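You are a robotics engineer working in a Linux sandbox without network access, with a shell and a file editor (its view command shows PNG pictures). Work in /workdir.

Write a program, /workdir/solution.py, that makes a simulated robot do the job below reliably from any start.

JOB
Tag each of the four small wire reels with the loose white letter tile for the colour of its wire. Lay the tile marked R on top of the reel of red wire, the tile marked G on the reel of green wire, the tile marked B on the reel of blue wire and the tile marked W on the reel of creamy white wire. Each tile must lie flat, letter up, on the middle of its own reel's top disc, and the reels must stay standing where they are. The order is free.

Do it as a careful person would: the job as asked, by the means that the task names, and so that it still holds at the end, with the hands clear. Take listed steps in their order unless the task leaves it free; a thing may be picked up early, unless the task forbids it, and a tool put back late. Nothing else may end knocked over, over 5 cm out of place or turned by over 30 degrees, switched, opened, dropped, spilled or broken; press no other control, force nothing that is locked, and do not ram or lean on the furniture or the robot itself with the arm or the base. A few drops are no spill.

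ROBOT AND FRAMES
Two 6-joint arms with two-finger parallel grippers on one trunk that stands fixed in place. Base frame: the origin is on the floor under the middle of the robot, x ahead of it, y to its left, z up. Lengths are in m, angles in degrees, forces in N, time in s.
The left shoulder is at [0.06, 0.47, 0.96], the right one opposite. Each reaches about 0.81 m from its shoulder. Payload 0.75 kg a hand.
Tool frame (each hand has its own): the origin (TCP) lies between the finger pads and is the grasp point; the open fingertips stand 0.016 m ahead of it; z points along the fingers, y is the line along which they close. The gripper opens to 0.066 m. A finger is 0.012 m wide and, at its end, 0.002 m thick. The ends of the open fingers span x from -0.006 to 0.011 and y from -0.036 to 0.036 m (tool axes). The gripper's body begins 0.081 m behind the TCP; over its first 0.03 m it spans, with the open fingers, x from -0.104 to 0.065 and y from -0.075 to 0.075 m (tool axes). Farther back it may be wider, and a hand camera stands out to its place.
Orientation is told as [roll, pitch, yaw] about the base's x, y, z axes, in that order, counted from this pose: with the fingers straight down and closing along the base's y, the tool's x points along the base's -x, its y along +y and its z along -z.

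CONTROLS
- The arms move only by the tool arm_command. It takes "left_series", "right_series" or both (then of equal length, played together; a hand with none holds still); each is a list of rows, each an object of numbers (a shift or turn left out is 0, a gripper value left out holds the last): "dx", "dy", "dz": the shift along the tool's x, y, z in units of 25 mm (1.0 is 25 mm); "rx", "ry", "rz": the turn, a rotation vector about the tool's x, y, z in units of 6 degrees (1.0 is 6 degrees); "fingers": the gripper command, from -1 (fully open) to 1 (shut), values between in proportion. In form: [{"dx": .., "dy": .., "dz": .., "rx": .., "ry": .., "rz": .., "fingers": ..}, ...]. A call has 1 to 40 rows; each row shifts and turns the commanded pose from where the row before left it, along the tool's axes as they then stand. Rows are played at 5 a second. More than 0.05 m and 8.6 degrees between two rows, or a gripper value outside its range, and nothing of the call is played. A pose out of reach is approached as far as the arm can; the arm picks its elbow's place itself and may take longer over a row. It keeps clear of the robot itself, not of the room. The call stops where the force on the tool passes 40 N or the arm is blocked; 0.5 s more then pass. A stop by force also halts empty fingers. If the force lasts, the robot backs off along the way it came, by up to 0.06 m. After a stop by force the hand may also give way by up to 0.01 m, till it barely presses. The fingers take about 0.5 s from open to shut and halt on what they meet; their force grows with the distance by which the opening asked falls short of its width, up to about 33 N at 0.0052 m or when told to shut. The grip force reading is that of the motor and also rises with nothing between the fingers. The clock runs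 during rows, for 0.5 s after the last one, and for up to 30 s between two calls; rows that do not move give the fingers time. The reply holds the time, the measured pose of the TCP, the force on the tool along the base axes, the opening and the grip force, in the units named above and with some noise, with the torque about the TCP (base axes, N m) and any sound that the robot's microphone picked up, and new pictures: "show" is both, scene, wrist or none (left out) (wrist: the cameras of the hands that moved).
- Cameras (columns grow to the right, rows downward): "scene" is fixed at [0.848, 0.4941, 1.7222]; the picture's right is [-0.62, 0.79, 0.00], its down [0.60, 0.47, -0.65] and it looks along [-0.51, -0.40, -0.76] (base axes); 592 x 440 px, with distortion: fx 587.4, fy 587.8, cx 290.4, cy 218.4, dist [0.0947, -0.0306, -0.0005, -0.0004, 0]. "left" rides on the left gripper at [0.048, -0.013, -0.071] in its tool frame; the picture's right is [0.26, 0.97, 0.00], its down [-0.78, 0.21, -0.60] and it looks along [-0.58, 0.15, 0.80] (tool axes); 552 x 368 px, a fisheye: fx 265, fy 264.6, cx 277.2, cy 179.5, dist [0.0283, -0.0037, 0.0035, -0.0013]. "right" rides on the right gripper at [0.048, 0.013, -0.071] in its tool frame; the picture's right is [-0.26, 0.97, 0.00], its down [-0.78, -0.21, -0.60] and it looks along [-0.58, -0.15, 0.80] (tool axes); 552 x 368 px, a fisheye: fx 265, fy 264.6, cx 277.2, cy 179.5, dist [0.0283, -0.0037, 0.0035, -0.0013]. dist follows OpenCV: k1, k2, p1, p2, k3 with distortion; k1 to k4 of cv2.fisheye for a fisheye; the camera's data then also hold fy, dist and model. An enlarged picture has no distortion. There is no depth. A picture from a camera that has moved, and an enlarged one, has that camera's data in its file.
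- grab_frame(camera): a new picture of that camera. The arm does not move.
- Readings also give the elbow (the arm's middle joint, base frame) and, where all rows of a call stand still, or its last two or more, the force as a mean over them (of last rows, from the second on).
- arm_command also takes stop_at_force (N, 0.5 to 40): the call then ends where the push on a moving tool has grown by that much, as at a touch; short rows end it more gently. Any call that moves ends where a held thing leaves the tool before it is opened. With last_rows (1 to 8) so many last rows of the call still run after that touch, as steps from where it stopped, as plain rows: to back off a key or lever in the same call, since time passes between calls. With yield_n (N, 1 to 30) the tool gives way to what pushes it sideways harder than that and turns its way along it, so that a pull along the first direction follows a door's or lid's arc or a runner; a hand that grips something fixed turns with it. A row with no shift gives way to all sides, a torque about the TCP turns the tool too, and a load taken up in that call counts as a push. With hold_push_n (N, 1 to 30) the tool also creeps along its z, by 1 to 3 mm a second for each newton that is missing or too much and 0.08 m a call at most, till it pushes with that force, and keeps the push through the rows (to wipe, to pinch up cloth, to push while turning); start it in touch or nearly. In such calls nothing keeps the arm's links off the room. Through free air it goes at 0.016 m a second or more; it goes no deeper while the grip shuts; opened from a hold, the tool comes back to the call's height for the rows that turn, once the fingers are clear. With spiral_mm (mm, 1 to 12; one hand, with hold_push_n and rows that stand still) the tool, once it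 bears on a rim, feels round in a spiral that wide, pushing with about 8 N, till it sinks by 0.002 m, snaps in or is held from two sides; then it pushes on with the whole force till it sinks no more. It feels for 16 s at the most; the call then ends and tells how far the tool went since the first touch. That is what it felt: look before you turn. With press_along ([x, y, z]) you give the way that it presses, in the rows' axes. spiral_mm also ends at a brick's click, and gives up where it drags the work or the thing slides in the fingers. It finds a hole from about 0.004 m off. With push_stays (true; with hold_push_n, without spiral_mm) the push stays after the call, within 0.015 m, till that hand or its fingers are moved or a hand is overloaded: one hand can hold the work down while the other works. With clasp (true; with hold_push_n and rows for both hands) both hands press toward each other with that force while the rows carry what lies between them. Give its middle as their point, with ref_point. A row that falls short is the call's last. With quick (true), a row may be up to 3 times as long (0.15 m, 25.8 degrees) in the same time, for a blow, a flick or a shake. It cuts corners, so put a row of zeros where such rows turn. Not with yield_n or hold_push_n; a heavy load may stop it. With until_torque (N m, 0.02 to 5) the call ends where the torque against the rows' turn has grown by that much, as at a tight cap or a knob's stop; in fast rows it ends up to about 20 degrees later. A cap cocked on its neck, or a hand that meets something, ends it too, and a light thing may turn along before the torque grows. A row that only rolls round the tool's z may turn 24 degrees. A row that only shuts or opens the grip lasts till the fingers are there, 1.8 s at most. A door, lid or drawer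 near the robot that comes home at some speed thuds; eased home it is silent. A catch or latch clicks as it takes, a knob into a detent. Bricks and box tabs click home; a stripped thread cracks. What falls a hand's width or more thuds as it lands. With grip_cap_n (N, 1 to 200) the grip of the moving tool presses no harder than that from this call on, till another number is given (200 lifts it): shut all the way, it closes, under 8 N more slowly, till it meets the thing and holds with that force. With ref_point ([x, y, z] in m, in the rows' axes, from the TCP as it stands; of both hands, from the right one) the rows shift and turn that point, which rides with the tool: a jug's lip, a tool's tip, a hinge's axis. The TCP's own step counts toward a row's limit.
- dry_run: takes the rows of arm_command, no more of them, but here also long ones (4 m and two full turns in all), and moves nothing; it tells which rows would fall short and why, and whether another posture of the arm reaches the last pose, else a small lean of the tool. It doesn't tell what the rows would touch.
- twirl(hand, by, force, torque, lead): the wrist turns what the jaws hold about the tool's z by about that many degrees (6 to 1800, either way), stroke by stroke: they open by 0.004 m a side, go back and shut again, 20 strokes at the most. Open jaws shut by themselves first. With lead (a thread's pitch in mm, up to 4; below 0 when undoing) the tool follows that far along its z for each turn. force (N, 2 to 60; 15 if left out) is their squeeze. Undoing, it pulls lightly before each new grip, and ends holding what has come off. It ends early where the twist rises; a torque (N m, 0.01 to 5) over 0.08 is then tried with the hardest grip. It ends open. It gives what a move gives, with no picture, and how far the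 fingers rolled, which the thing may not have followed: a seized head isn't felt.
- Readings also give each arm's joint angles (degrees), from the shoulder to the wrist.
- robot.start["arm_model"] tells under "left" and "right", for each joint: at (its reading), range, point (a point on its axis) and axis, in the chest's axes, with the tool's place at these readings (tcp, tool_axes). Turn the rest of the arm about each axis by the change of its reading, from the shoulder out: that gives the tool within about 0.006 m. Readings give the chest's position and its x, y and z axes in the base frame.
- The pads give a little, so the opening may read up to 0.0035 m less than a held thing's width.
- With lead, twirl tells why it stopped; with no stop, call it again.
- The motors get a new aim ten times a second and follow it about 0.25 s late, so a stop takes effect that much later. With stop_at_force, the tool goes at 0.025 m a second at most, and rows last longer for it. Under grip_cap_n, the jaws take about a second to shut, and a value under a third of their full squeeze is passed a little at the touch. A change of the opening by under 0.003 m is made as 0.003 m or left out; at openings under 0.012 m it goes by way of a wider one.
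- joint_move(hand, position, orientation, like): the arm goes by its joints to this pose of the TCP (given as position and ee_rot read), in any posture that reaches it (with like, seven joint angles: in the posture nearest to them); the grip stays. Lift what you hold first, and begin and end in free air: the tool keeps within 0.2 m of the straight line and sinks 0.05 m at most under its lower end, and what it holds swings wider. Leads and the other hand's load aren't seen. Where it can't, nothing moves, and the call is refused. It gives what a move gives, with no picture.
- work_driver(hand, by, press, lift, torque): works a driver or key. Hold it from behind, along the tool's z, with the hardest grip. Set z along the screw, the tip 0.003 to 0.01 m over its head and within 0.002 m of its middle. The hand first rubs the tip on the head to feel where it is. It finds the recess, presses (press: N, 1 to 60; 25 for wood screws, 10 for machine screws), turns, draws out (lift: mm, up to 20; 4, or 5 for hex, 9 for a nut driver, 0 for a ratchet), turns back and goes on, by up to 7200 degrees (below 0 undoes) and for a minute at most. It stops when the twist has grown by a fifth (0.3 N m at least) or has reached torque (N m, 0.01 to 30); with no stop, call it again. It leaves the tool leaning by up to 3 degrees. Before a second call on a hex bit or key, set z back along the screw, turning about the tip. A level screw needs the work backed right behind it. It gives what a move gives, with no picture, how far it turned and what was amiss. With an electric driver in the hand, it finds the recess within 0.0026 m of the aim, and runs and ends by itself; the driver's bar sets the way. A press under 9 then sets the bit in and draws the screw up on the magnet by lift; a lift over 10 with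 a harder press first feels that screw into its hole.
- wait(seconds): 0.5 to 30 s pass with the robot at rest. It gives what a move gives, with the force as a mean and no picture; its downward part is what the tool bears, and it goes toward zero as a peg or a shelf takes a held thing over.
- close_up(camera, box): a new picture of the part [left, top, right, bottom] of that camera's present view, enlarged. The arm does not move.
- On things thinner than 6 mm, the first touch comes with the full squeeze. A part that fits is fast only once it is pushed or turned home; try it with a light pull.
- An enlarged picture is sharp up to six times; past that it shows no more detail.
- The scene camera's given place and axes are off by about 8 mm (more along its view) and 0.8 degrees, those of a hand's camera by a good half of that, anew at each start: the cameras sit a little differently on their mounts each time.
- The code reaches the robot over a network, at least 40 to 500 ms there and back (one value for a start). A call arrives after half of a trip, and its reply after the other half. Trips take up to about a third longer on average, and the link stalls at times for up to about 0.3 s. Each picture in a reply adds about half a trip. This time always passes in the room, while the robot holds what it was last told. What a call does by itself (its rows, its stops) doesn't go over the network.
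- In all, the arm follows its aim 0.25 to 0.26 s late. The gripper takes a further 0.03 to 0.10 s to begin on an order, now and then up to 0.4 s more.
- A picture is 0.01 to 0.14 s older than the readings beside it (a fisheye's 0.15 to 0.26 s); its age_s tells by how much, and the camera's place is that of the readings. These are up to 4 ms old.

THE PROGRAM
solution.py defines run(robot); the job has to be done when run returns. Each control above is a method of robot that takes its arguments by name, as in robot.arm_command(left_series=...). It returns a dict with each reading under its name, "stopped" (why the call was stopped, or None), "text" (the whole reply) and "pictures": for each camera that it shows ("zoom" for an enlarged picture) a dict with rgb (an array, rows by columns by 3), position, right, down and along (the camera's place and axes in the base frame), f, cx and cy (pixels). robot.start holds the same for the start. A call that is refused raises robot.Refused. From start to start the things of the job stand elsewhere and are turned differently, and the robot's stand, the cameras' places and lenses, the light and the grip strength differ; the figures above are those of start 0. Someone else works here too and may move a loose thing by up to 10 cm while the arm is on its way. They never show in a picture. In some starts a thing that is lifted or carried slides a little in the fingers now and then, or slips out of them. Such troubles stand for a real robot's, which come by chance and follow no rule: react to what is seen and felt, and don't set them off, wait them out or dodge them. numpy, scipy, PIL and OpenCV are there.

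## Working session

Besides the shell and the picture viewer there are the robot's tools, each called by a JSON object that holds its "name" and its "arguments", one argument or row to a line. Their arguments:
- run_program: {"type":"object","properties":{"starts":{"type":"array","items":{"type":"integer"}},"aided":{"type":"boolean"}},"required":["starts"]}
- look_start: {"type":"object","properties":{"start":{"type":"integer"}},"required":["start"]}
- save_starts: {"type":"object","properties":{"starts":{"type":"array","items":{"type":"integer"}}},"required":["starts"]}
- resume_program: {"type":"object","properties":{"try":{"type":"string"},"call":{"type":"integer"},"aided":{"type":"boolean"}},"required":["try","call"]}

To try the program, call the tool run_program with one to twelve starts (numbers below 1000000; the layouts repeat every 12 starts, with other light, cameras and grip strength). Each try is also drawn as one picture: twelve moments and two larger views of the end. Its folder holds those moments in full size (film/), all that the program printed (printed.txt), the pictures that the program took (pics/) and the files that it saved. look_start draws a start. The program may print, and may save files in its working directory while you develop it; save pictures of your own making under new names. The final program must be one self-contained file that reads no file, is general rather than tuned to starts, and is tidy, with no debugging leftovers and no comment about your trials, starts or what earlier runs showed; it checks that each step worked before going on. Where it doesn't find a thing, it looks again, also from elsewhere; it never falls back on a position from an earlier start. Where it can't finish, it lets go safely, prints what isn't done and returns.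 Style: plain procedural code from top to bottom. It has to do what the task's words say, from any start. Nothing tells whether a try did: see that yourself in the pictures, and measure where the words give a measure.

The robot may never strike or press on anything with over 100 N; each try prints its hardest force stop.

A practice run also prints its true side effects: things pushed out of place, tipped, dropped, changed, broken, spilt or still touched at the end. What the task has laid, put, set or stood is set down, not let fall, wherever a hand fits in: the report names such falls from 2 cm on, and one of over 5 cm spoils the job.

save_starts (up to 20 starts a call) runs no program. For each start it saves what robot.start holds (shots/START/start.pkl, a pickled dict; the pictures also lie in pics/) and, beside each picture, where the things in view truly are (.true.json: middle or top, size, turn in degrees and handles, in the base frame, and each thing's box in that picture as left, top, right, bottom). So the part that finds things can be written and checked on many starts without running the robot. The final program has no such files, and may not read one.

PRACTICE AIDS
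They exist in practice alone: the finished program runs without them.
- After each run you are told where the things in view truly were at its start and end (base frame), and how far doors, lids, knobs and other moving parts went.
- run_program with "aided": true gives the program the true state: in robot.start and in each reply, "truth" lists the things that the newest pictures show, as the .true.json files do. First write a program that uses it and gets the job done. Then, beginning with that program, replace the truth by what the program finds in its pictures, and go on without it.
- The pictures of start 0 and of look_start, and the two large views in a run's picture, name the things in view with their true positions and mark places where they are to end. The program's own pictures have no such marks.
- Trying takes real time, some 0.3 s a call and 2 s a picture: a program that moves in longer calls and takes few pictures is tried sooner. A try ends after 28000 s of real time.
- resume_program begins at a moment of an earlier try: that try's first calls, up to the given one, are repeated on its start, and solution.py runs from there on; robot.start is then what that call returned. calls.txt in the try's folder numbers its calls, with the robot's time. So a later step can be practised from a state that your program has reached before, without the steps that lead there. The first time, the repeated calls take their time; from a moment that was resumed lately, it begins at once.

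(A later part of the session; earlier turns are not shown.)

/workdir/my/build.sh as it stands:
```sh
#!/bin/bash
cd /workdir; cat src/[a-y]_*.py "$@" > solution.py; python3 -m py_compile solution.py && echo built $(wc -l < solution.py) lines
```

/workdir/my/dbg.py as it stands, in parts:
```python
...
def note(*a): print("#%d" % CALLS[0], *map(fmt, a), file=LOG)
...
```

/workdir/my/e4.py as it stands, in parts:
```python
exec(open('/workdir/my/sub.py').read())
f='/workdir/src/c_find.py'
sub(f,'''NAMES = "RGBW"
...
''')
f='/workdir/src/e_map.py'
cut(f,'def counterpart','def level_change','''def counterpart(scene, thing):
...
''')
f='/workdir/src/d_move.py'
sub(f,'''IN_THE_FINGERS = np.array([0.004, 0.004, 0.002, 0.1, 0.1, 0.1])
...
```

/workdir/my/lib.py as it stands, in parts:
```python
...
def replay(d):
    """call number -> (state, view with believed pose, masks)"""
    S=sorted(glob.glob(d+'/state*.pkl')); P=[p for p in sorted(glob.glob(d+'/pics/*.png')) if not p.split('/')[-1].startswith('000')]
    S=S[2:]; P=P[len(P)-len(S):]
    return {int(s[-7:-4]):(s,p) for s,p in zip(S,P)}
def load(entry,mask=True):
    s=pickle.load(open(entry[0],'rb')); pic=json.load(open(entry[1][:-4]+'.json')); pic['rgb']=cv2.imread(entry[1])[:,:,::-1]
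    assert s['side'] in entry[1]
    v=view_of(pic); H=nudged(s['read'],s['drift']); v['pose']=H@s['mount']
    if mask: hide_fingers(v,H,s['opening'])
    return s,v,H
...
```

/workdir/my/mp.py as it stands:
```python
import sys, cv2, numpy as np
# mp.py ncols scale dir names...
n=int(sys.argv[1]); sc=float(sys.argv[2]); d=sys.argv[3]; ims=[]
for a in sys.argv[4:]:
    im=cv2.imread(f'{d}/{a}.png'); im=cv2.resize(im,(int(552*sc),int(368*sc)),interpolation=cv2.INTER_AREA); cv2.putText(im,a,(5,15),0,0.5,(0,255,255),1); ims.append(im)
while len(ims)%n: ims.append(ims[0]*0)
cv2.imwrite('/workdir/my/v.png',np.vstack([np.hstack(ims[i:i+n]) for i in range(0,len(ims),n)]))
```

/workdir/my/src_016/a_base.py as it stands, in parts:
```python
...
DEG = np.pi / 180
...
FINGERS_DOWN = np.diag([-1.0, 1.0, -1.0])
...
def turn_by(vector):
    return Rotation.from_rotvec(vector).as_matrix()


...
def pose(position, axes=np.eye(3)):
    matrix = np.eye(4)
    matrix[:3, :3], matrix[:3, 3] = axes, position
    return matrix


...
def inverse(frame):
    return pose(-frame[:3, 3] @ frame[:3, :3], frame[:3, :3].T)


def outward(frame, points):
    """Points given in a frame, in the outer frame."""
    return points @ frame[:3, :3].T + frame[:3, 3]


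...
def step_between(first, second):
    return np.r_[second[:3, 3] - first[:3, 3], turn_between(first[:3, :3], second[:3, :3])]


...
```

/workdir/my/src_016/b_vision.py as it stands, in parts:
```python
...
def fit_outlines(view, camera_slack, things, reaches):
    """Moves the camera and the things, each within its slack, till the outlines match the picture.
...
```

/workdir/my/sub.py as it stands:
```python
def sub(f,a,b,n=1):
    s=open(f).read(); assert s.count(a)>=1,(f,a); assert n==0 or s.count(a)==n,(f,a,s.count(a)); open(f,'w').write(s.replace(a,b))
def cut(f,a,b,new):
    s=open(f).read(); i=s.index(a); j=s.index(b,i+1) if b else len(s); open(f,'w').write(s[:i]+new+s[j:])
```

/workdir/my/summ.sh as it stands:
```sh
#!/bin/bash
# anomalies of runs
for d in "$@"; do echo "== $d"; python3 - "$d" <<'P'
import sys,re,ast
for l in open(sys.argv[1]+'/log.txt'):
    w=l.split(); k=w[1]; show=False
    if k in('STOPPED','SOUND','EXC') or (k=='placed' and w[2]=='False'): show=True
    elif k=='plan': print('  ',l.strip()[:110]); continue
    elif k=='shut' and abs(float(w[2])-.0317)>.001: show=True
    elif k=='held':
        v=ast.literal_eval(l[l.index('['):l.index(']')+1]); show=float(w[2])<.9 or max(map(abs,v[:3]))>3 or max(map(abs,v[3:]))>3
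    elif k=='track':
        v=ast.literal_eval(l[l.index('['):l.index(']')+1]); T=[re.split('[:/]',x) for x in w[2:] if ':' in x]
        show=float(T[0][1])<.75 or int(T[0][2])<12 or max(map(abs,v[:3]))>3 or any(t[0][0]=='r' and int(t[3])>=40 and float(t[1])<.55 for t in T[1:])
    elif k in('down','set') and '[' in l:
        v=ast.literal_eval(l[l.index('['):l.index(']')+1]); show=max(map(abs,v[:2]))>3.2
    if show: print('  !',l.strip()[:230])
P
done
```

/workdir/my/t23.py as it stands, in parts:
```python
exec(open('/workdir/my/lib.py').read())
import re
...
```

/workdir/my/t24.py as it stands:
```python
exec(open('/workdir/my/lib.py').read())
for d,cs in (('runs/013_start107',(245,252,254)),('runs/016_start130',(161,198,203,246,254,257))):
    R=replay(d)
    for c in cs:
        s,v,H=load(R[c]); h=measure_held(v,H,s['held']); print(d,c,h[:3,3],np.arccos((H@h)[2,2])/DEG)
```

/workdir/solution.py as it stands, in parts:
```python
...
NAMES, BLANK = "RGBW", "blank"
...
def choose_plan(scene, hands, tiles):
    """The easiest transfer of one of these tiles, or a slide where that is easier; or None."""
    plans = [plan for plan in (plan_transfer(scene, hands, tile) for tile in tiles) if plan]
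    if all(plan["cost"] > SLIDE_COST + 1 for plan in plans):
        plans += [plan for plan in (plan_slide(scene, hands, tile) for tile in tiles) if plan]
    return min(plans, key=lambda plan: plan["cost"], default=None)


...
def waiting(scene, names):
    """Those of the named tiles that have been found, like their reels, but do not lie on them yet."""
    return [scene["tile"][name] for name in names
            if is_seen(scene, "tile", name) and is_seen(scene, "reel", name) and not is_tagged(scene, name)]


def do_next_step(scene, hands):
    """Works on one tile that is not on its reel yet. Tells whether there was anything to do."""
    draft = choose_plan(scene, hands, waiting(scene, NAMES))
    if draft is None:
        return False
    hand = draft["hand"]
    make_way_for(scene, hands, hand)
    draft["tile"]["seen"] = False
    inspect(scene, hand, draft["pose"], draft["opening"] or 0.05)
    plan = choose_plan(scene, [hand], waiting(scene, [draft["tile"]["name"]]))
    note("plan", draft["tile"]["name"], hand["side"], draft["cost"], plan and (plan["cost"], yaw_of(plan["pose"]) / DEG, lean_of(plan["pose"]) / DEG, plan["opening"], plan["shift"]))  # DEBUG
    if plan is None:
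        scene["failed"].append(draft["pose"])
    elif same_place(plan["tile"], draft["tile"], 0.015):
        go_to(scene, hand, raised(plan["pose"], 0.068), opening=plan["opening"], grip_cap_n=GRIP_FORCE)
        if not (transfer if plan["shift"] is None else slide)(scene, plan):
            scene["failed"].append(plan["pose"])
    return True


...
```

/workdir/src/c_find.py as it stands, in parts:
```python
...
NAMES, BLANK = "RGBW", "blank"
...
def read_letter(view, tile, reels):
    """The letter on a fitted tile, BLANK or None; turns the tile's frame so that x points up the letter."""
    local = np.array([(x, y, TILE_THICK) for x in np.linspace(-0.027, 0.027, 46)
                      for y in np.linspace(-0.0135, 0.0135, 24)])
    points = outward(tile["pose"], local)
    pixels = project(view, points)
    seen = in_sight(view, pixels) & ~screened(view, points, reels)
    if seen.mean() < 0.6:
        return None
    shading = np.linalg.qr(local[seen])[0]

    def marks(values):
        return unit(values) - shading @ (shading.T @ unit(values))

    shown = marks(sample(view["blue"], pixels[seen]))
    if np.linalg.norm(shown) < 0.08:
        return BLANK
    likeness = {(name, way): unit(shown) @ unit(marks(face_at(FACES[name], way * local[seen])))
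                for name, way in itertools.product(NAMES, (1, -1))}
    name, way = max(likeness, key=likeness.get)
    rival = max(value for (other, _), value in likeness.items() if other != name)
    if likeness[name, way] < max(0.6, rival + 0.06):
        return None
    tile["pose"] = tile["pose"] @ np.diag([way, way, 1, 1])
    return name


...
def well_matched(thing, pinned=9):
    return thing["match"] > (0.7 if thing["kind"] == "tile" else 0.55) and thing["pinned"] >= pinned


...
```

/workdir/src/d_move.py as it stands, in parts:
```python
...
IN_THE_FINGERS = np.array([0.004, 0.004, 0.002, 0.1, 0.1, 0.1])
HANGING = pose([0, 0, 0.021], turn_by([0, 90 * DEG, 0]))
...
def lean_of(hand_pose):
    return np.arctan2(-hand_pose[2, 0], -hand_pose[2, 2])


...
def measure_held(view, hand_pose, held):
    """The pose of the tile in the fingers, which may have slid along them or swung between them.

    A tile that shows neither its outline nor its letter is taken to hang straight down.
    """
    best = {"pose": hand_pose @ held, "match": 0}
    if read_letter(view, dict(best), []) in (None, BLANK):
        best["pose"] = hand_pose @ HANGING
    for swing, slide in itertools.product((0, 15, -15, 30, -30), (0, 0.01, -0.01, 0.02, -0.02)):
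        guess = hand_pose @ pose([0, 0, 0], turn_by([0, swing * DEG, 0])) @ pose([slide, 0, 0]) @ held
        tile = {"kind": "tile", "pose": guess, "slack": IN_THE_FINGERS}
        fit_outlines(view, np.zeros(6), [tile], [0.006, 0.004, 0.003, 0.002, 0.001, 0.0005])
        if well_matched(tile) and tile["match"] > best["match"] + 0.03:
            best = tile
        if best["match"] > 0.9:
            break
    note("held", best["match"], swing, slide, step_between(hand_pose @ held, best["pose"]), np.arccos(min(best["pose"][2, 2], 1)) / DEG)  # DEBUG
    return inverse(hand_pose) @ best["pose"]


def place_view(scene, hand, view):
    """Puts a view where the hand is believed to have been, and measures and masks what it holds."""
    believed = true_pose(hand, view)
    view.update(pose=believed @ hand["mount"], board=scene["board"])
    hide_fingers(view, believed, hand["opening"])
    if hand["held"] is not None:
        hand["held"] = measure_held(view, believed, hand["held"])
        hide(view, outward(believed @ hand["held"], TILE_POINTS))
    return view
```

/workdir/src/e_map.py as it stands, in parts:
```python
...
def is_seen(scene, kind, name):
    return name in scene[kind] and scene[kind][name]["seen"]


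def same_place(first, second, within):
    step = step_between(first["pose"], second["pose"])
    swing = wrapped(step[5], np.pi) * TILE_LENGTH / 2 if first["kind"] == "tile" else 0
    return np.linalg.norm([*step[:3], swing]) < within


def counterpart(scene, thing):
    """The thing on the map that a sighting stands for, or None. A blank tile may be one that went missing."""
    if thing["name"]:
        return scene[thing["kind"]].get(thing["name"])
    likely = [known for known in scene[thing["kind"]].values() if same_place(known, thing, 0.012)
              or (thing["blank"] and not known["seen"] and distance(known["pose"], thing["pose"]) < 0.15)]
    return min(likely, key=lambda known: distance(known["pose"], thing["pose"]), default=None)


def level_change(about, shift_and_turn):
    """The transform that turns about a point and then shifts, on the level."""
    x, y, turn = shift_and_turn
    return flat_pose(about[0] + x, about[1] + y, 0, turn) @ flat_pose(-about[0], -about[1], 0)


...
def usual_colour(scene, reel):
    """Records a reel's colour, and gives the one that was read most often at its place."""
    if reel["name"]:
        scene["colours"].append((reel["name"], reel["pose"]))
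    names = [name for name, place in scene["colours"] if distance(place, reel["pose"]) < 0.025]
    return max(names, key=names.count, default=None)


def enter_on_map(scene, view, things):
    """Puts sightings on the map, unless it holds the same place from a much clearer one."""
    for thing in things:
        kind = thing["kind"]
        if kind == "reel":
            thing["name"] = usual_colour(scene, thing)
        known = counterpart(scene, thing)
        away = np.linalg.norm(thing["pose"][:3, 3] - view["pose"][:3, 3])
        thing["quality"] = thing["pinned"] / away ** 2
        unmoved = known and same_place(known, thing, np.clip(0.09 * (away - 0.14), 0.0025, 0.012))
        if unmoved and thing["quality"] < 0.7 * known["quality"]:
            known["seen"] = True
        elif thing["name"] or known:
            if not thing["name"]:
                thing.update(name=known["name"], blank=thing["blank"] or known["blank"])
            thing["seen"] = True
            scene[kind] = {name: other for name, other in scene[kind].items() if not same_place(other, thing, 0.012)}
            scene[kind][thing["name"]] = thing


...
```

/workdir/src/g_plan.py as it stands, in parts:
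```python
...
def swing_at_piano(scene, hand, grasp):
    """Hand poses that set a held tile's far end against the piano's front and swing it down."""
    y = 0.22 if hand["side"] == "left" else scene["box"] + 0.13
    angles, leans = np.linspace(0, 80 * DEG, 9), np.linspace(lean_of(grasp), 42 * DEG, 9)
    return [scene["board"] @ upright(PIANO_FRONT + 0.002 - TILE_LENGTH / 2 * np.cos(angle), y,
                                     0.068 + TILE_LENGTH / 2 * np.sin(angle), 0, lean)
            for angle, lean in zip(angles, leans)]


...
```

```bash
cd /workdir; cat > my/e5.py <<'E'
exec(open('/workdir/my/sub.py').read())
sub('/workdir/src/c_find.py','< 0.08:\n        return BLANK','< 0.05:\n        return BLANK')
f='/workdir/src/d_move.py'
cut(f,'''    best = {"pose": hand_pose @ held, "match": 0}''','def place_view','''    for swing, slide in itertools.product((0, 15, -15, 30, -30), (0, 0.01, -0.01, 0.02, -0.02)):
        guess = hand_pose @ pose([0, 0, 0], turn_by([0, swing * DEG, 0])) @ pose([slide, 0, 0]) @ held
        tile = {"kind": "tile", "pose": guess, "slack": IN_THE_FINGERS}
        fit_outlines(view, np.zeros(6), [tile], [0.006, 0.004, 0.003, 0.002, 0.001, 0.0005])
        if well_matched(tile) and tile["match"] > 0.88:
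            note("held", tile["match"], swing, slide, step_between(hand_pose @ held, tile["pose"]), np.arccos(min(tile["pose"][2, 2], 1)) / DEG)  # DEBUG
            return inverse(hand_pose) @ tile["pose"]
    note("held", 0, 0, 0, np.zeros(6), read_letter(view, {"pose": hand_pose @ held}, []))  # DEBUG
    return HANGING if read_letter(view, {"pose": hand_pose @ held}, []) in (None, BLANK) else held


''')
E
python3 my/e5.py; python3 my/t24.py; my/build.sh my/dbg.py; grep -h " held " runs/01[3-6]*/log.txt | awk '{print $3}' | grep -v stopped | sort -g | head -24 | tr '\n' ' '; grep -n "" runs/016_start121/calls.txt | sed -n '100,110p' | cut -c1-150
```

```text
runs/013_start107 245 [-0.0208  0.      0.004 ] 0.4435746069410507
runs/013_start107 252 [-0.0206 -0.0001  0.004 ] 0.5984372085125782
runs/013_start107 254 [-0.0204 -0.0001  0.0039] 0.7126373666695167
runs/016_start130 161 [-0.0128 -0.      0.0075] 0.3336240965682561
runs/016_start130 198 [0.    0.    0.021] 108.12350361570338
runs/016_start130 203 [0.    0.    0.021] 108.16001687368988
runs/016_start130 246 [0.    0.    0.021] 114.08938694828967
runs/016_start130 254 [0.    0.    0.021] 114.0698595970984
runs/016_start130 257 [0.    0.    0.021] 114.60182117246491
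built 1654 lines
0 0 0 0 0 0 0 0.7015 0.7273 0.7273 0.7317 0.7424 0.7632 0.7671 0.7692 0.7971 0.8219 0.8261 0.8421 0.8472 0.8767 0.8857 0.8933 0.9014 100:100 223.4 s arm_command
101:101 229.8 s arm_command
102:102 230.7 s arm_command
103:103 236.0 s arm_command
104:104 236.9 s arm_command
105:105 241.6 s arm_command
106:106 242.5 s arm_command
107:107 249.7 s arm_command
108:108 250.7 s arm_command
109:109 256.2 s arm_command
110:110 257.1 s arm_command
```

```bash
cd /workdir; cat > my/t24.py <<'E'
exec(open('/workdir/my/lib.py').read())
for d in sorted(glob.glob('runs/01[3-6]_*')):
    R=replay(d)
    for l in open(d+'/log.txt'):
        w=l.split()
        if w[1]=='held' and 0<float(w[2])<.9:
            c=int(w[0][1:]); s,v,H=load(R[c]); h=measure_held(v,H,s['held']); print(d,l.strip()[:80],'->',(step_between(s['held'],h)*[1e3,1e3,1e3,57,57,57]).round(1))
E
python3 my/t24.py
```

```text
runs/013_start100 #39 held 0.8857 -30 -0.02 [1.1, -0.4, 1.0, 0.5, 0.4, -0.4] 0.7032 -> [-1.4  0.1 -0.8 -0.6  0.6  0.5]
runs/013_start104 #189 held 0.7424 -30 -0.02 [0.4, 2.0, 0.9, -0.9, -0.5, -0.4] 1.027 -> [-1.8 -0.  -0.6  0.   0.4  0.4]
runs/013_start107 #136 held 0.8472 -30 -0.02 [-0.1, 0.0, 0.7, 0.5, -0.2, 0.1] 1.107 -> [ 0.6 -0.1 -1.1  0.1 -0.2  0. ]
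runs/013_start107 #199 held 0.7015 -30 -0.02 [-0.9, 0.6, 3.8, 7.7, -2.7, 2.9] 8.333 -> [ 0.2 -0.1 -0.   0.1  0.3  0.1]
runs/013_start107 #200 held 0.7671 -30 -0.02 [0.8, -0.7, -3.8, -8.1, 3.0, -2.9] 0.0918 -> [ 0.9 -1.   3.7  5.8  6.8  1.3]
runs/013_start107 #202 held 0.7273 -30 -0.02 [-1.2, 0.7, 5.3, 11.0, -3.6, 3.9] 11.57 -> [-0.1 -0.1  0.2  0.2 -0.1  0.1]
runs/013_start107 #203 held 0.8219 -30 -0.02 [1.2, -0.7, -5.2, -10.9, 3.6, -3.9] 0.3993 -> [ 0.9 -1.4  5.3  8.4  8.7  1.7]
runs/013_start107 #205 held 0.7273 -30 -0.02 [-1.0, 0.7, 4.5, 9.5, -3.3, 3.5] 10.22 -> [-0.1 -0.1  0.2  0.3 -0.   0.1]
runs/013_start107 #206 held 0.7692 -30 -0.02 [-0.7, -0.0, 1.9, 3.6, -0.3, 1.4] 13.78 -> [ 0.9 -1.2  4.6  7.2  7.7  1.5]
runs/013_start97 #171 held 0.8767 -30 -0.02 [0.3, -1.6, 1.1, 0.4, 0.0, 0.0] 0.5356 -> [-1.6 -0.1 -1.   0.2  0.2 -0.1]
runs/013_start99 #233 held 0.7632 -30 -0.02 [0.2, 0.1, 1.3, 0.6, 0.8, -0.8] 0.7414 -> [-0.2 -0.1 -0.5  0.5 -0.6  0.2]
runs/015_start116 #251 held 0.8933 -30 -0.02 [0.0, 0.8, 2.0, 0.4, -0.4, -0.0] 0.9601 -> [-1.2  0.1 -1.8  0.4 -0.5 -0. ]
runs/016_start128 #201 held 0.8421 -30 -0.02 [0.3, 1.2, 1.4, -0.2, -0.2, -0.5] 0.2985 -> [0. 0. 0. 0. 0. 0.]
runs/016_start129 #179 held 0.7971 -30 -0.02 [0.1, -0.0, -1.9, 2.7, 3.9, 0.3] 4.526 -> [  10.8   -0.1   12.1   87.3    0.4 -155.8]
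runs/016_start129 #181 held 0.8261 -30 -0.02 [-0.1, 0.1, 0.1, 0.0, 0.0, -0.1] 4.894 -> [0. 0. 0. 0. 0. 0.]
runs/016_start130 #254 held 0.7317 -30 -0.02 [-17.5, 9.7, -6.7, 19.9, 34.4, -3.6] 39.66 -> [  17.4    0.    10.6    0.  -113.4    0. ]
```

{"name": "resume_program", "arguments": {
  "try": "016_start121",
  "call": 87
}}

```text
start 121: the program crashed; ended at 188 s after 0 calls; force stops 0; side effects: none; picture: runs/017_start121/film.png
truly, at the start (base frame, m): letter tile middle [0.33, -0.07, 0.721], turned -90.0 degrees; wire reel middle [0.332, -0.16, 0.741], turned 50.0 degrees; letter tile middle [0.325, 0.06, 0.721], turned -90.0 degrees; wire reel middle [0.368, -0.01, 0.741], turned -83.0 degrees; letter tile middle [0.307, 0.148, 0.721], turned -168.0 degrees; wire reel middle [0.378, 0.175, 0.741], turned -178.0 degrees; letter tile middle [0.32, 0.238, 0.721], turned 40.0 degrees; wire reel middle [0.378, 0.361, 0.741], turned -162.0 degrees; piano great c key middle [0.497, 0.303, 0.819], turned to -0.0 degrees (shut 0.0, open 3.0); piano contra b key middle [0.496, 0.321, 0.819], turned to -0.0 degrees (shut 0.0, open 3.0); piano great d key middle [0.499, 0.277, 0.819], turned to -0.0 degrees (shut 0.0, open 3.0); piano contra a key middle [0.497, 0.347, 0.819], turned to -0.0 degrees (shut 0.0, open 3.0); piano great e key middle [0.497, 0.251, 0.819], turned to -0.0 degrees (shut 0.0, open 3.0); piano great c sharp key middle [0.533, 0.291, 0.827], turned to -0.0 degrees (shut 0.0, open 3.0); piano great f key middle [0.496, 0.232, 0.819], turned to -0.0 degrees (shut 0.0, open 3.0); piano contra a sharp key middle [0.533, 0.332, 0.827], turned to -0.0 degrees (shut 0.0, open 3.0)
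truly, at the end (base frame, m): letter tile middle [0.33, -0.07, 0.721], turned -90.0 degrees; wire reel middle [0.332, -0.16, 0.741], turned 50.0 degrees; letter tile middle [0.369, -0.01, 0.764], turned -90.0 degrees; wire reel middle [0.368, -0.01, 0.741], turned -83.0 degrees; letter tile middle [0.307, 0.148, 0.721], turned -168.0 degrees; wire reel middle [0.378, 0.175, 0.741], turned -178.0 degrees; letter tile middle [0.367, 0.299, 0.721], turned -116.0 degrees; wire reel middle [0.378, 0.361, 0.741], turned -162.0 degrees; letter tile middle [0.381, -0.354, 0.897], turned -90.0 degrees; letter tile middle [0.381, -0.387, 0.897], turned -90.0 degrees; letter tile middle [0.381, -0.32, 0.897], turned -90.0 degrees; letter tile middle [0.381, -0.287, 0.897], turned -90.0 degrees; letter tile middle [0.381, -0.253, 0.897], turned -90.0 degrees; letter tile middle [0.381, -0.354, 0.828], turned -90.0 degrees; piano contra b key middle [0.496, 0.321, 0.819], turned to -0.0 degrees (shut 0.0, open 3.0); letter tile middle [0.381, -0.32, 0.828], turned -90.0 degrees
truly, parts that move: piano great c key turns from 0 (shut) to 3 (open) degrees: -0 at the start, -0 to -0 on the way, -0 at the end; piano contra b key turns from 0 (shut) to 3 (open) degrees: -0 at the start, -0 to -0 on the way, -0 at the end; piano great d key turns from 0 (shut) to 3 (open) degrees: -0 at the start, -0 to -0 on the way, -0 at the end; piano contra a key turns from 0 (shut) to 3 (open) degrees: -0 at the start, -0 to -0 on the way, -0 at the end; piano great e key turns from 0 (shut) to 3 (open) degrees: -0 at the start, -0 to -0 on the way, -0 at the end; piano great c sharp key turns from 0 (shut) to 3 (open) degrees: -0 at the start, -0 to -0 on the way, -0 at the end; piano great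 f key turns from 0 (shut) to 3 (open) degrees: -0 at the start, -0 to -0 on the way, -0 at the end; piano contra a sharp key turns from 0 (shut) to 3 (open) degrees: -0 at the start, -0 to -0 on the way, -0 at the end
Traceback (most recent call last):
  File "solution.py", line 1617, in run
    hands = [new_hand(robot, side) for side in ("left", "right")]
             ~~~~~~~~^^^^^^^^^^^^^
  File "solution.py", line 648, in new_hand
    hand["lens"] = view_of(robot.start["pictures"][side])
                           ~~~~~~~~~~~~~~~~~~~~~~~^^^^^^
KeyError: 'left'
```

```bash
cd /workdir; sed -i 's/well_matched(tile) and tile\["match"\] > 0.88/well_matched(tile) and tile["match"] > 0.78/' src/d_move.py; cat >> my/dbg.py <<'E'
_run = run
def run(robot):
    if "left" not in robot.start.get("pictures", {}) or "right" not in robot.start["pictures"]:
        r = robot.arm_command(left_series=[{}], right_series=[{}], show="both")
        robot.start["pictures"] = r["pictures"]
    _run(robot)
E
my/build.sh my/dbg.py; grep -n "" runs/016_start121/calls.txt | sed -n '84,90p' | cut -c1-150
```

```text
built 1660 lines
84:84 179.2 s arm_command
85:85 181.5 s arm_command
86:86 182.4 s arm_command
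87:87 187.4 s arm_command
88:88 188.4 s arm_command
89:89 192.9 s arm_command
90:90 193.8 s arm_command
```

{"name": "resume_program", "arguments": {
  "try": "016_start121",
  "call": 87
}}

```text
start 121: the program ran to its end; ended at 949 s after 288 calls; force stops 0; side effects: none; picture: runs/018_start121/film.png
truly, at the start (base frame, m): letter tile middle [0.33, -0.07, 0.721], turned -90.0 degrees; wire reel middle [0.332, -0.16, 0.741], turned 50.0 degrees; letter tile middle [0.325, 0.06, 0.721], turned -90.0 degrees; wire reel middle [0.368, -0.01, 0.741], turned -83.0 degrees; letter tile middle [0.307, 0.148, 0.721], turned -168.0 degrees; wire reel middle [0.378, 0.175, 0.741], turned -178.0 degrees; letter tile middle [0.32, 0.238, 0.721], turned 40.0 degrees; wire reel middle [0.378, 0.361, 0.741], turned -162.0 degrees; piano great c key middle [0.497, 0.303, 0.819], turned to -0.0 degrees (shut 0.0, open 3.0); piano contra b key middle [0.496, 0.321, 0.819], turned to -0.0 degrees (shut 0.0, open 3.0); piano great d key middle [0.499, 0.277, 0.819], turned to -0.0 degrees (shut 0.0, open 3.0); piano contra a key middle [0.497, 0.347, 0.819], turned to -0.0 degrees (shut 0.0, open 3.0); piano great e key middle [0.497, 0.251, 0.819], turned to -0.0 degrees (shut 0.0, open 3.0); piano great c sharp key middle [0.533, 0.291, 0.827], turned to -0.0 degrees (shut 0.0, open 3.0); piano great f key middle [0.496, 0.232, 0.819], turned to -0.0 degrees (shut 0.0, open 3.0); piano contra a sharp key middle [0.533, 0.332, 0.827], turned to -0.0 degrees (shut 0.0, open 3.0)
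truly, at the end (base frame, m): letter tile middle [0.333, -0.161, 0.764], turned -90.0 degrees; wire reel middle [0.332, -0.16, 0.741], turned 50.0 degrees; letter tile middle [0.369, -0.01, 0.764], turned -90.0 degrees; wire reel middle [0.368, -0.01, 0.741], turned -83.0 degrees; letter tile middle [0.379, 0.176, 0.764], turned -92.0 degrees; wire reel middle [0.378, 0.175, 0.741], turned -178.0 degrees; letter tile middle [0.367, 0.299, 0.721], turned -116.0 degrees; wire reel middle [0.378, 0.361, 0.741], turned -162.0 degrees; letter tile middle [0.381, -0.354, 0.897], turned -90.0 degrees; letter tile middle [0.381, -0.387, 0.897], turned -90.0 degrees; letter tile middle [0.381, -0.32, 0.897], turned -90.0 degrees; letter tile middle [0.381, -0.287, 0.897], turned -90.0 degrees; letter tile middle [0.381, -0.253, 0.897], turned -90.0 degrees; letter tile middle [0.381, -0.354, 0.828], turned -90.0 degrees; letter tile middle [0.381, -0.32, 0.828], turned -90.0 degrees; light box middle [0.395, -0.383, 0.829], turned -90.0 degrees
truly, parts that move: piano great c key turns from 0 (shut) to 3 (open) degrees: -0 at the start, -0 to -0 on the way, -0 at the end; piano contra b key turns from 0 (shut) to 3 (open) degrees: -0 at the start, -0 to -0 on the way, -0 at the end; piano great d key turns from 0 (shut) to 3 (open) degrees: -0 at the start, -0 to -0 on the way, -0 at the end; piano contra a key turns from 0 (shut) to 3 (open) degrees: -0 at the start, -0 to -0 on the way, -0 at the end; piano great e key turns from 0 (shut) to 3 (open) degrees: -0 at the start, -0 to -0 on the way, -0 at the end; piano great c sharp key turns from 0 (shut) to 3 (open) degrees: -0 at the start, -0 to -0 on the way, -0 at the end; piano great f key turns from 0 (shut) to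 3 (open) degrees: -0 at the start, -0 to -0 on the way, -0 at the end; piano contra a sharp key turns from 0 (shut) to 3 (open) degrees: -0 at the start, -0 to -0 on the way, -0 at the end
Not on their reels: tiles W
```

```bash
cd /workdir; cat > my/e6.py <<'E'
exec(open('/workdir/my/sub.py').read())
f='/workdir/src/e_map.py'
cut(f,'def counterpart','def level_change','''def counterpart(scene, thing):
    """The thing on the map that a sighting stands for, or None."""
    if thing["name"]:
        return scene[thing["kind"]].get(thing["name"])
    return next((known for known in scene[thing["kind"]].values() if same_place(known, thing, 0.012)), None)


''')
sub(f,'''    """Puts sightings on the map, unless it holds the same place from a much clearer one."""
''','''    """Puts sightings on the map, unless it holds the same place from a much clearer one.

    A tile that lies face down is taken for one that is missing.
    """
''')
sub(f,'''            thing["name"] = usual_colour(scene, thing)
''','''            thing["name"] = usual_colour(scene, thing)
        elif thing["blank"] and not counterpart(scene, thing):
            thing["name"] = next((name for name in NAMES if not is_seen(scene, kind, name)), None)
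''')
E
python3 my/e6.py; my/build.sh my/dbg.py; cp solution.py my/tmp_sol.py; python3 - <<'E'
s=open('/workdir/solution.py').read()
s=s.replace("draft = choose_plan(scene, hands, waiting(scene, NAMES))","draft = choose_plan(scene, hands, waiting(scene, 'W'))")
open('/workdir/solution.py','w').write(s)
E
```

```text
built 1663 lines
```

{"name": "resume_program", "arguments": {
  "try": "016_start121",
  "call": 87
}}

```text
start 121: the program ran to its end; ended at 486 s after 139 calls; force stops 0; side effects: none; picture: runs/019_start121/film.png
truly, at the start (base frame, m): letter tile middle [0.33, -0.07, 0.721], turned -90.0 degrees; wire reel middle [0.332, -0.16, 0.741], turned 50.0 degrees; letter tile middle [0.325, 0.06, 0.721], turned -90.0 degrees; wire reel middle [0.368, -0.01, 0.741], turned -83.0 degrees; letter tile middle [0.307, 0.148, 0.721], turned -168.0 degrees; wire reel middle [0.378, 0.175, 0.741], turned -178.0 degrees; letter tile middle [0.32, 0.238, 0.721], turned 40.0 degrees; wire reel middle [0.378, 0.361, 0.741], turned -162.0 degrees; piano great c key middle [0.497, 0.303, 0.819], turned to -0.0 degrees (shut 0.0, open 3.0); piano contra b key middle [0.496, 0.321, 0.819], turned to -0.0 degrees (shut 0.0, open 3.0); piano great d key middle [0.499, 0.277, 0.819], turned to -0.0 degrees (shut 0.0, open 3.0); piano contra a key middle [0.497, 0.347, 0.819], turned to -0.0 degrees (shut 0.0, open 3.0); piano great e key middle [0.497, 0.251, 0.819], turned to -0.0 degrees (shut 0.0, open 3.0); piano great c sharp key middle [0.533, 0.291, 0.827], turned to -0.0 degrees (shut 0.0, open 3.0); piano great f key middle [0.496, 0.232, 0.819], turned to -0.0 degrees (shut 0.0, open 3.0); piano contra a sharp key middle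 [0.533, 0.332, 0.827], turned to -0.0 degrees (shut 0.0, open 3.0)
truly, at the end (base frame, m): letter tile middle [0.33, -0.07, 0.721], turned -90.0 degrees; wire reel middle [0.332, -0.16, 0.741], turned 50.0 degrees; letter tile middle [0.369, -0.01, 0.764], turned -90.0 degrees; wire reel middle [0.368, -0.01, 0.741], turned -83.0 degrees; letter tile middle [0.307, 0.148, 0.721], turned -168.0 degrees; wire reel middle [0.378, 0.175, 0.741], turned -178.0 degrees; letter tile middle [0.379, 0.36, 0.764], turned -100.0 degrees; wire reel middle [0.378, 0.361, 0.741], turned -162.0 degrees; letter tile middle [0.381, -0.354, 0.897], turned -90.0 degrees; letter tile middle [0.381, -0.387, 0.897], turned -90.0 degrees; letter tile middle [0.381, -0.32, 0.897], turned -90.0 degrees; letter tile middle [0.381, -0.287, 0.897], turned -90.0 degrees; letter tile middle [0.381, -0.253, 0.897], turned -90.0 degrees; letter tile middle [0.381, -0.354, 0.828], turned -90.0 degrees; letter tile middle [0.381, -0.32, 0.828], turned -90.0 degrees; light box middle [0.395, -0.383, 0.829], turned -90.0 degrees
truly, parts that move: piano great c key turns from 0 (shut) to 3 (open) degrees: -0 at the start, -0 to -0 on the way, -0 at the end; piano contra b key turns from 0 (shut) to 3 (open) degrees: -0 at the start, -0 to -0 on the way, -0 at the end; piano great d key turns from 0 (shut) to 3 (open) degrees: -0 at the start, -0 to -0 on the way, -0 at the end; piano contra a key turns from 0 (shut) to 3 (open) degrees: -0 at the start, -0 to -0 on the way, -0 at the end; piano great e key turns from 0 (shut) to 3 (open) degrees: -0 at the start, -0 to -0 on the way, -0 at the end; piano great c sharp key turns from 0 (shut) to 3 (open) degrees: -0 at the start, -0 to -0 on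 the way, -0 at the end; piano great f key turns from 0 (shut) to 3 (open) degrees: -0 at the start, -0 to -0 on the way, -0 at the end; piano contra a sharp key turns from 0 (shut) to 3 (open) degrees: -0 at the start, -0 to -0 on the way, -0 at the end
Not on their reels: tiles R, B
```

```bash
cd /workdir; awk '{split($1,a,"#"); if (a[2]>=20) print}' runs/019_start121/log.txt | grep -v -e " track " -e " down " | cut -c1-200 | head -50
```

```text
#21 look left rW:0.84/40 rB:1.00/37 tB:0.99/29 tR_:1.00/18 [-2.2, 2.8, -0.7, 1.2, 0.0, -1.3] [0.9, 0.2, -0.1, -1.4, 0.5, 0.5]
#23 look left tNone_:1.00/17 rW:0.97/21 rB:0.93/15 [-4.2, 2.4, 3.4, 0.7, -1.1, -0.6] [0.7, -0.5, 0.2, -1.2, 0.2, 0.2]
#25 look left rR:0.98/50 rB:1.00/35 rG:0.82/37 tR:1.00/36 tG^:1.00/35 tB:1.00/35 tW_:1.00/36 tNone^:0.76/17 rW:0.92/50 [-1.1, 3.0, -2.1, 1.2, -0.6, -0.5] [0.4, 0.5, -0.4, -1.1, 0.7, 0.1]
#25 MAP tW(0.367,0.300,154_) tR(0.330,-0.068,-0) tG(0.368,-0.008,0^) tB(0.307,0.150,-78) rW(0.379,0.362) rR(0.332,-0.157) rB(0.378,0.176) rG(0.368,-0.008) edge 0.286 box -0.238
#27 look left rW:0.87/36 rB:0.98/37 tW_:1.00/35 [-1.5, 0.9, -1.6, 0.7, 0.1, -1.4] [0.5, 0.5, -0.2, -0.9, 0.4, -0.2]
#27 plan W left 6.319 (6.34 -0 12 0 [-25.5, -25.5, 0.0, 0.0, 0.0, 0.0])
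#45 slid [-0.0, -0.2, -0.5, 0.0, 0.0, -0.0] [8.2, -2.6, -1.7]
#53 look left rB:1.00/16 rW:0.87/21 tW_:1.00/35 tB:1.00/31 tNone:0.92/14 [-1.1, 1.6, -1.8, 0.7, -0.1, -1.5] [0.4, 0.4, -0.2, -0.8, 0.2, -0.4]
#53 MAP tR(0.330,-0.068,-0) tG(0.368,-0.008,0^) tW(0.338,0.275,-26_) tB(0.307,0.149,-78) rR(0.332,-0.157) rG(0.368,-0.008) rW(0.379,0.362) rB(0.378,0.176) edge 0.286 box -0.238
#55 look left rW:0.89/30 tW_:1.00/35 tB:1.00/24 [-1.9, 2.7, -2.9, 0.7, -0.2, -1.5] [0.3, 0.5, 0.0, -1.0, -0.1, -0.4]
#55 plan W left 0.5502 (0.5492 -25.9 12 0.044 None)
#69 shut 0.0314
#69 shut 0.0314
#69 shut 0.0314
#75 held 1 0 0 [2.9, -0.1, 1.5, 0.2, -0.1, 0.6] 0.4257
#75 look left rW:0.96/44 rB:0.98/27 [-1.9, 0.1, -0.8, 1.2, -0.4, -1.0] [0.6, 0.3, -0.4, -1.1, 0.6, 0.2]
#79 swung [2.5, -1.9, 2.0, -0.5, -0.5, 0.5] [2.5, -2.1, 5.0]
#82 held 0 0 0 [0.0, 0.0, 0.0, 0.0, 0.0, 0.0] None
#82 look left rW:0.84/38 tB:1.00/36 rB:1.00/9 [-2.5, 2.4, -2.0, 0.9, -0.3, -1.4] [0.4, 0.3, 0.0, -1.0, 0.2, -0.3]
#87 placed False 0.0305
#96 look left rW:0.89/32 tB:1.00/28 tW:1.00/35 [-1.9, 3.0, -3.0, 0.6, -0.3, -1.6] [0.3, 0.4, 0.1, -0.9, -0.2, -0.5]
#96 MAP tR(0.330,-0.068,-0) tG(0.368,-0.008,0^) tW(0.327,0.282,-26) tB(0.307,0.149,-78) rR(0.332,-0.157) rG(0.368,-0.008) rB(0.378,0.175) rW(0.378,0.361) edge 0.286 box -0.238
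#98 look left rW:0.98/14 tW:1.00/35 tNone:1.00/12 [-1.9, 2.5, -2.7, 1.1, -0.6, -1.3] [0.5, 0.4, 0.0, -1.4, -0.1, 0.2]
#98 plan W left 1.069 (1.073 -25.44 6 0.044 None)
#112 shut 0.0314
#112 shut 0.0314
#112 shut 0.0314
#117 held 1 0 0 [2.6, -1.3, 1.2, 0.8, -0.0, 0.4] 0.7646
#117 look left rW:0.97/26 tB:1.00/21 [-2.6, 3.0, -1.1, 0.9, -0.2, -1.4] [0.4, 0.1, -0.0, -1.1, 0.4, -0.1]
#122 held 1 0 0 [-0.4, -0.1, 0.5, -0.3, 0.1, -0.1] 0.4132
#124 held 1 0 0 [0.0, 0.0, -0.0, 0.1, -0.0, 0.0] 0.2313
#124 set [1.7, -0.3, 6.8, -0.0, -0.1, 0.3] [-0.0053, -0.0002, -0.0002]
#125 placed True 0.0314
#130 look left rB:0.94/36 rW:0.81/37 tW^:1.00/35 tNone:1.00/10 [-1.5, 4.2, -3.0, 0.3, 0.4, -1.5] [0.0, 0.5, -0.1, -0.3, 0.3, -1.1]
#130 MAP tR(0.330,-0.068,-0) tG(0.368,-0.008,0^) tB(0.307,0.148,-78) tW(0.379,0.362,-10^) rR(0.332,-0.157) rG(0.368,-0.008) rB(0.378,0.175) rW(0.379,0.362) edge 0.286 box -0.238
#132 look left rB:0.99/39 tW^:1.00/35 tB:1.00/20 rW:0.83/38 [-0.6, 4.2, -1.8, 0.6, 0.4, -1.4] [0.1, 0.5, -0.3, -0.6, 0.5, -0.7]
#135 look right rR:0.99/53 rB:0.98/38 rG:0.87/42 tG^:1.00/35 tR:1.00/35 tB:1.00/35 [0.3, -4.6, -2.9, -2.1, 0.7, 1.7] [0.0, 0.6, -0.2, -0.5, 1.6, -1.4]
#135 MAP tW(0.379,0.362,-10^) tG(0.368,-0.008,0^) tR(0.330,-0.068,-0) tB(0.307,0.150,-78) rB(0.378,0.175) rW(0.379,0.362) rR(0.332,-0.158) rG(0.368,-0.008) edge 0.286 box -0.238
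```

```bash
cd /workdir; ls runs/019_start121/pics/*.png | sed 's/.*\///' | tr '\n' ' '; echo; sed -n '72,100p' runs/019_start121/calls.txt | tr '\n' ';'; ls runs/019_start121/film
```

```text
112_left.png 112_right.png 112_scene.png 115_left.png 117_left.png 120_left.png 122_left.png 127_right.png 129_right.png 131_right.png 133_right.png 138_left.png 140_left.png 143_left.png 145_left.png 150_left.png 152_left.png 154_left.png 156_left.png 158_left.png 160_left.png 173_left.png 176_left.png 179_left.png 181_left.png 184_left.png 186_left.png 188_left.png 190_left.png 198_left.png 205_left.png 220_left.png 223_left.png 226_left.png 228_left.png 230_left.png 232_left.png 234_left.png 236_left.png 243_left.png 248_left.png 250_left.png 257_left.png 259_left.png 262_right.png 
72 161.0 s arm_command;73 162.1 s arm_command;74 163.2 s arm_command;75 164.2 s arm_command;76 167.1 s arm_command;77 168.6 s arm_command;78 170.2 s arm_command;79 171.5 s arm_command;80 173.9 s arm_command;81 175.4 s arm_command;82 177.0 s arm_command;83 177.9 s arm_command;84 179.2 s arm_command;85 181.5 s arm_command;86 182.4 s arm_command;87 187.4 s arm_command;88 188.3 s arm_command;89 192.4 s arm_command;90 194.6 s arm_command;91 195.5 s arm_command;92 197.7 s arm_command;93 198.6 s arm_command;94 200.7 s arm_command;95 201.6 s arm_command;96 203.8 s arm_command;97 204.7 s arm_command;98 211.0 s arm_command;99 223.9 s arm_command;100 224.8 s arm_command;00_182s.png
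01_199s.png
02_211s.png
03_239s.png
04_270s.png
05_290s.png
06_322s.png
07_340s.png
08_380s.png
09_427s.png
10_450s.png
11_486s.png
```

```bash
cd /workdir; python3 my/mp.py 3 0.8 runs/019_start121/pics 198_left 205_left 220_left
```

```text
(no output)
```

View /workdir/my/v.png

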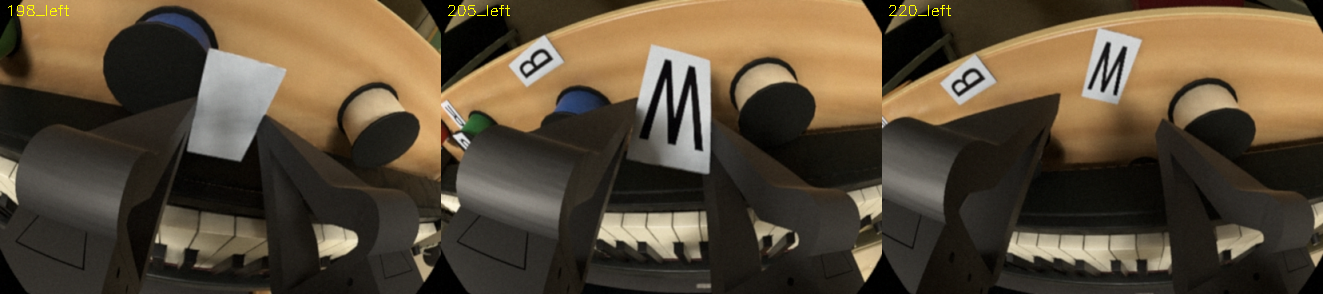

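```bash
cd /workdir; cat > my/t25.py <<'E'
exec(open('/workdir/my/lib.py').read())
d='runs/019_start121'
for c,p in ((75,'198'),(82,'205')):
    s,v,H=load((f'{d}/state{c:03d}.pkl',f'{d}/pics/{p}_left.png'))
    for sw in ((0,) if c==75 else (-60,60)):
        g=pose([0,0,0],turn_by([0,sw*DEG,0])@FINGERS_DOWN) if c==82 else s['held']
        h=measure_held(v,H,g); W=H@h
        print(c,sw,h[:3,3],'tilt',np.arccos(W[2,2])/DEG,'ends in hand',outward(h,np.array([[.031,0,0],[-.031,0,0]])).round(4).tolist(),'lean',lean_of(H)/DEG)
E
python3 my/t25.py
```

```text
75 0 [-0.0006 -0.0001  0.0002] tilt 0.42568476800374744 ends in hand [[-0.0309, 0.0002, 0.0065], [0.0297, -0.0004, -0.0062]] lean 12.22863469756247
82 -60 [ 0.01   -0.0002 -0.0037] tilt 74.07521836789661 ends in hand [[-0.0049, -0.0001, -0.0309], [0.0249, -0.0003, 0.0234]] lean 12.882147352151721
82 60 [0.    0.    0.021] tilt 102.88172625941108 ends in hand [[0.0, 0.0, -0.01], [-0.0, 0.0, 0.052]] lean 12.882147352151721
```

```bash
cd /workdir; sed -i 's/np.linspace(lean_of(grasp), 42 \* DEG, 9)/np.linspace(lean_of(grasp), 48 * DEG, 9)/' src/g_plan.py; cat > my/only.sh <<'E'
#!/bin/bash
cd /workdir; my/build.sh my/dbg.py; sed -i "s/draft = choose_plan(scene, hands, waiting(scene, NAMES))/draft = choose_plan(scene, hands, waiting(scene, '$1'))/; s/^        elif checked:/        elif True:/" solution.py
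E
chmod +x my/only.sh; my/only.sh G; sed -n '72,76p' runs/016_start130/calls.txt; sed -n '34,38p' runs/016_start123/calls.txt
```

```text
built 1663 lines
72 155.1 s arm_command
73 155.9 s arm_command
74 165.0 s arm_command
75 172.2 s arm_command
76 173.0 s arm_command
34 91.0 s arm_command
35 92.8 s arm_command
36 93.6 s arm_command
37 98.9 s arm_command
38 99.7 s arm_command
```

{"name": "resume_program", "arguments": {
  "try": "016_start130",
  "call": 73
}}

```text
start 130: the program ran to its end; ended at 387 s after 114 calls; force stops 0; side effects: none; picture: runs/020_start130/film.png
truly, at the start (base frame, m): letter tile middle [0.368, -0.126, 0.721], turned 90.0 degrees; wire reel middle [0.429, -0.221, 0.741], turned 6.0 degrees; letter tile middle [0.375, 0.01, 0.721], turned -90.0 degrees; wire reel middle [0.391, -0.062, 0.741], turned -58.0 degrees; letter tile middle [0.375, 0.065, 0.721], turned -90.0 degrees; wire reel middle [0.41, 0.12, 0.741], turned -90.0 degrees; letter tile middle [0.437, 0.223, 0.721], turned 68.0 degrees; wire reel middle [0.375, 0.314, 0.741], turned -63.0 degrees; piano contra g key middle [0.547, 0.322, 0.819], turned to -0.0 degrees (shut 0.0, open 3.0); piano contra a key middle [0.547, 0.297, 0.819], turned to -0.0 degrees (shut 0.0, open 3.0); piano contra f key middle [0.546, 0.347, 0.819], turned to -0.0 degrees (shut 0.0, open 3.0); piano contra b key middle [0.546, 0.271, 0.819], turned to -0.0 degrees (shut 0.0, open 3.0); piano contra e key middle [0.547, 0.366, 0.819], turned to -0.0 degrees (shut 0.0, open 3.0); piano great c key middle [0.547, 0.253, 0.819], turned to -0.0 degrees (shut 0.0, open 3.0); piano contra g sharp key middle [0.583, 0.309, 0.827], turned to -0.0 degrees (shut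 0.0, open 3.0); piano contra f sharp key middle [0.583, 0.336, 0.827], turned to -0.0 degrees (shut 0.0, open 3.0)
truly, at the end (base frame, m): letter tile middle [0.368, -0.126, 0.721], turned 90.0 degrees; wire reel middle [0.429, -0.221, 0.741], turned 6.0 degrees; letter tile middle [0.39, -0.062, 0.764], turned -122.0 degrees; wire reel middle [0.391, -0.062, 0.741], turned -58.0 degrees; letter tile middle [0.411, 0.119, 0.764], turned -91.0 degrees; wire reel middle [0.41, 0.12, 0.741], turned -90.0 degrees; letter tile middle [0.437, 0.223, 0.721], turned 68.0 degrees; wire reel middle [0.375, 0.314, 0.741], turned -63.0 degrees; letter tile middle [0.431, -0.37, 0.897], turned -90.0 degrees; letter tile middle [0.431, -0.337, 0.897], turned -90.0 degrees; letter tile middle [0.431, -0.404, 0.897], turned -90.0 degrees; letter tile middle [0.431, -0.303, 0.897], turned -90.0 degrees; letter tile middle [0.431, -0.437, 0.897], turned -90.0 degrees; letter tile middle [0.431, -0.37, 0.828], turned -90.0 degrees; letter tile middle [0.431, -0.337, 0.828], turned -90.0 degrees; letter tile middle [0.431, -0.404, 0.828], turned -90.0 degrees
truly, parts that move: piano contra g key turns from 0 (shut) to 3 (open) degrees: -0 at the start, -0 to -0 on the way, -0 at the end; piano contra a key turns from 0 (shut) to 3 (open) degrees: -0 at the start, -0 to -0 on the way, -0 at the end; piano contra f key turns from 0 (shut) to 3 (open) degrees: -0 at the start, -0 to -0 on the way, -0 at the end; piano contra b key turns from 0 (shut) to 3 (open) degrees: -0 at the start, -0 to -0 on the way, -0 at the end; piano contra e key turns from 0 (shut) to 3 (open) degrees: -0 at the start, -0 to -0 on the way, -0 at the end; piano great c key turns from 0 (shut) to 3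 (open) degrees: -0 at the start, -0 to -0 on the way, -0 at the end; piano contra g sharp key turns from 0 (shut) to 3 (open) degrees: -0 at the start, -0 to -0 on the way, -0 at the end; piano contra f sharp key turns from 0 (shut) to 3 (open) degrees: -0 at the start, -0 to -0 on the way, -0 at the end
Not on their reels: tiles R, W
```

```bash
cd /workdir; my/summ.sh runs/020_*; grep MAP runs/020_*/log.txt | cut -c1-200; my/only.sh R
```

```text
== runs/020_start130
   #21 plan G right 10.13 (11.76 -0 28 0 [-33.3, 13.8, 0.0, 0.0, 0.0, 0.0])
   #51 plan G left 9.162 (9.179 -0 20 0 [-22.2, 9.2, 0.0, 0.0, 0.0, 0.0])
   #78 plan G left 2.358 (2.359 -0.1036 18 0.044 None)
#19 MAP tW(0.438,0.225,158) tB(0.413,0.121,-1^) tG(0.465,0.020,0) tR(0.371,-0.122,180) rW(0.376,0.315) rB(0.412,0.122) rG(0.394,-0.059) rR(0.433,-0.217) edge 0.338 box -0.276
#48 MAP tW(0.438,0.225,158) tB(0.413,0.122,-1^) tG(0.452,0.026,0) tR(0.371,-0.125,-180) rW(0.376,0.315) rG(0.394,-0.059) rB(0.412,0.123) rR(0.433,-0.220) edge 0.338 box -0.276
#76 MAP tB(0.413,0.122,-1^) tR(0.371,-0.125,-180) tG(0.429,0.035,-0) tW(0.438,0.225,157) rW(0.376,0.315) rG(0.394,-0.059) rR(0.433,-0.220) rB(0.412,0.123) edge 0.338 box -0.276
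#110 MAP tB(0.413,0.122,-1^) tW(0.439,0.227,158) tR(0.371,-0.124,-180) tG(0.393,-0.060,-31^) rW(0.376,0.315) rR(0.433,-0.220) rB(0.412,0.122) rG(0.394,-0.059) edge 0.338 box -0.276
built 1663 lines
```

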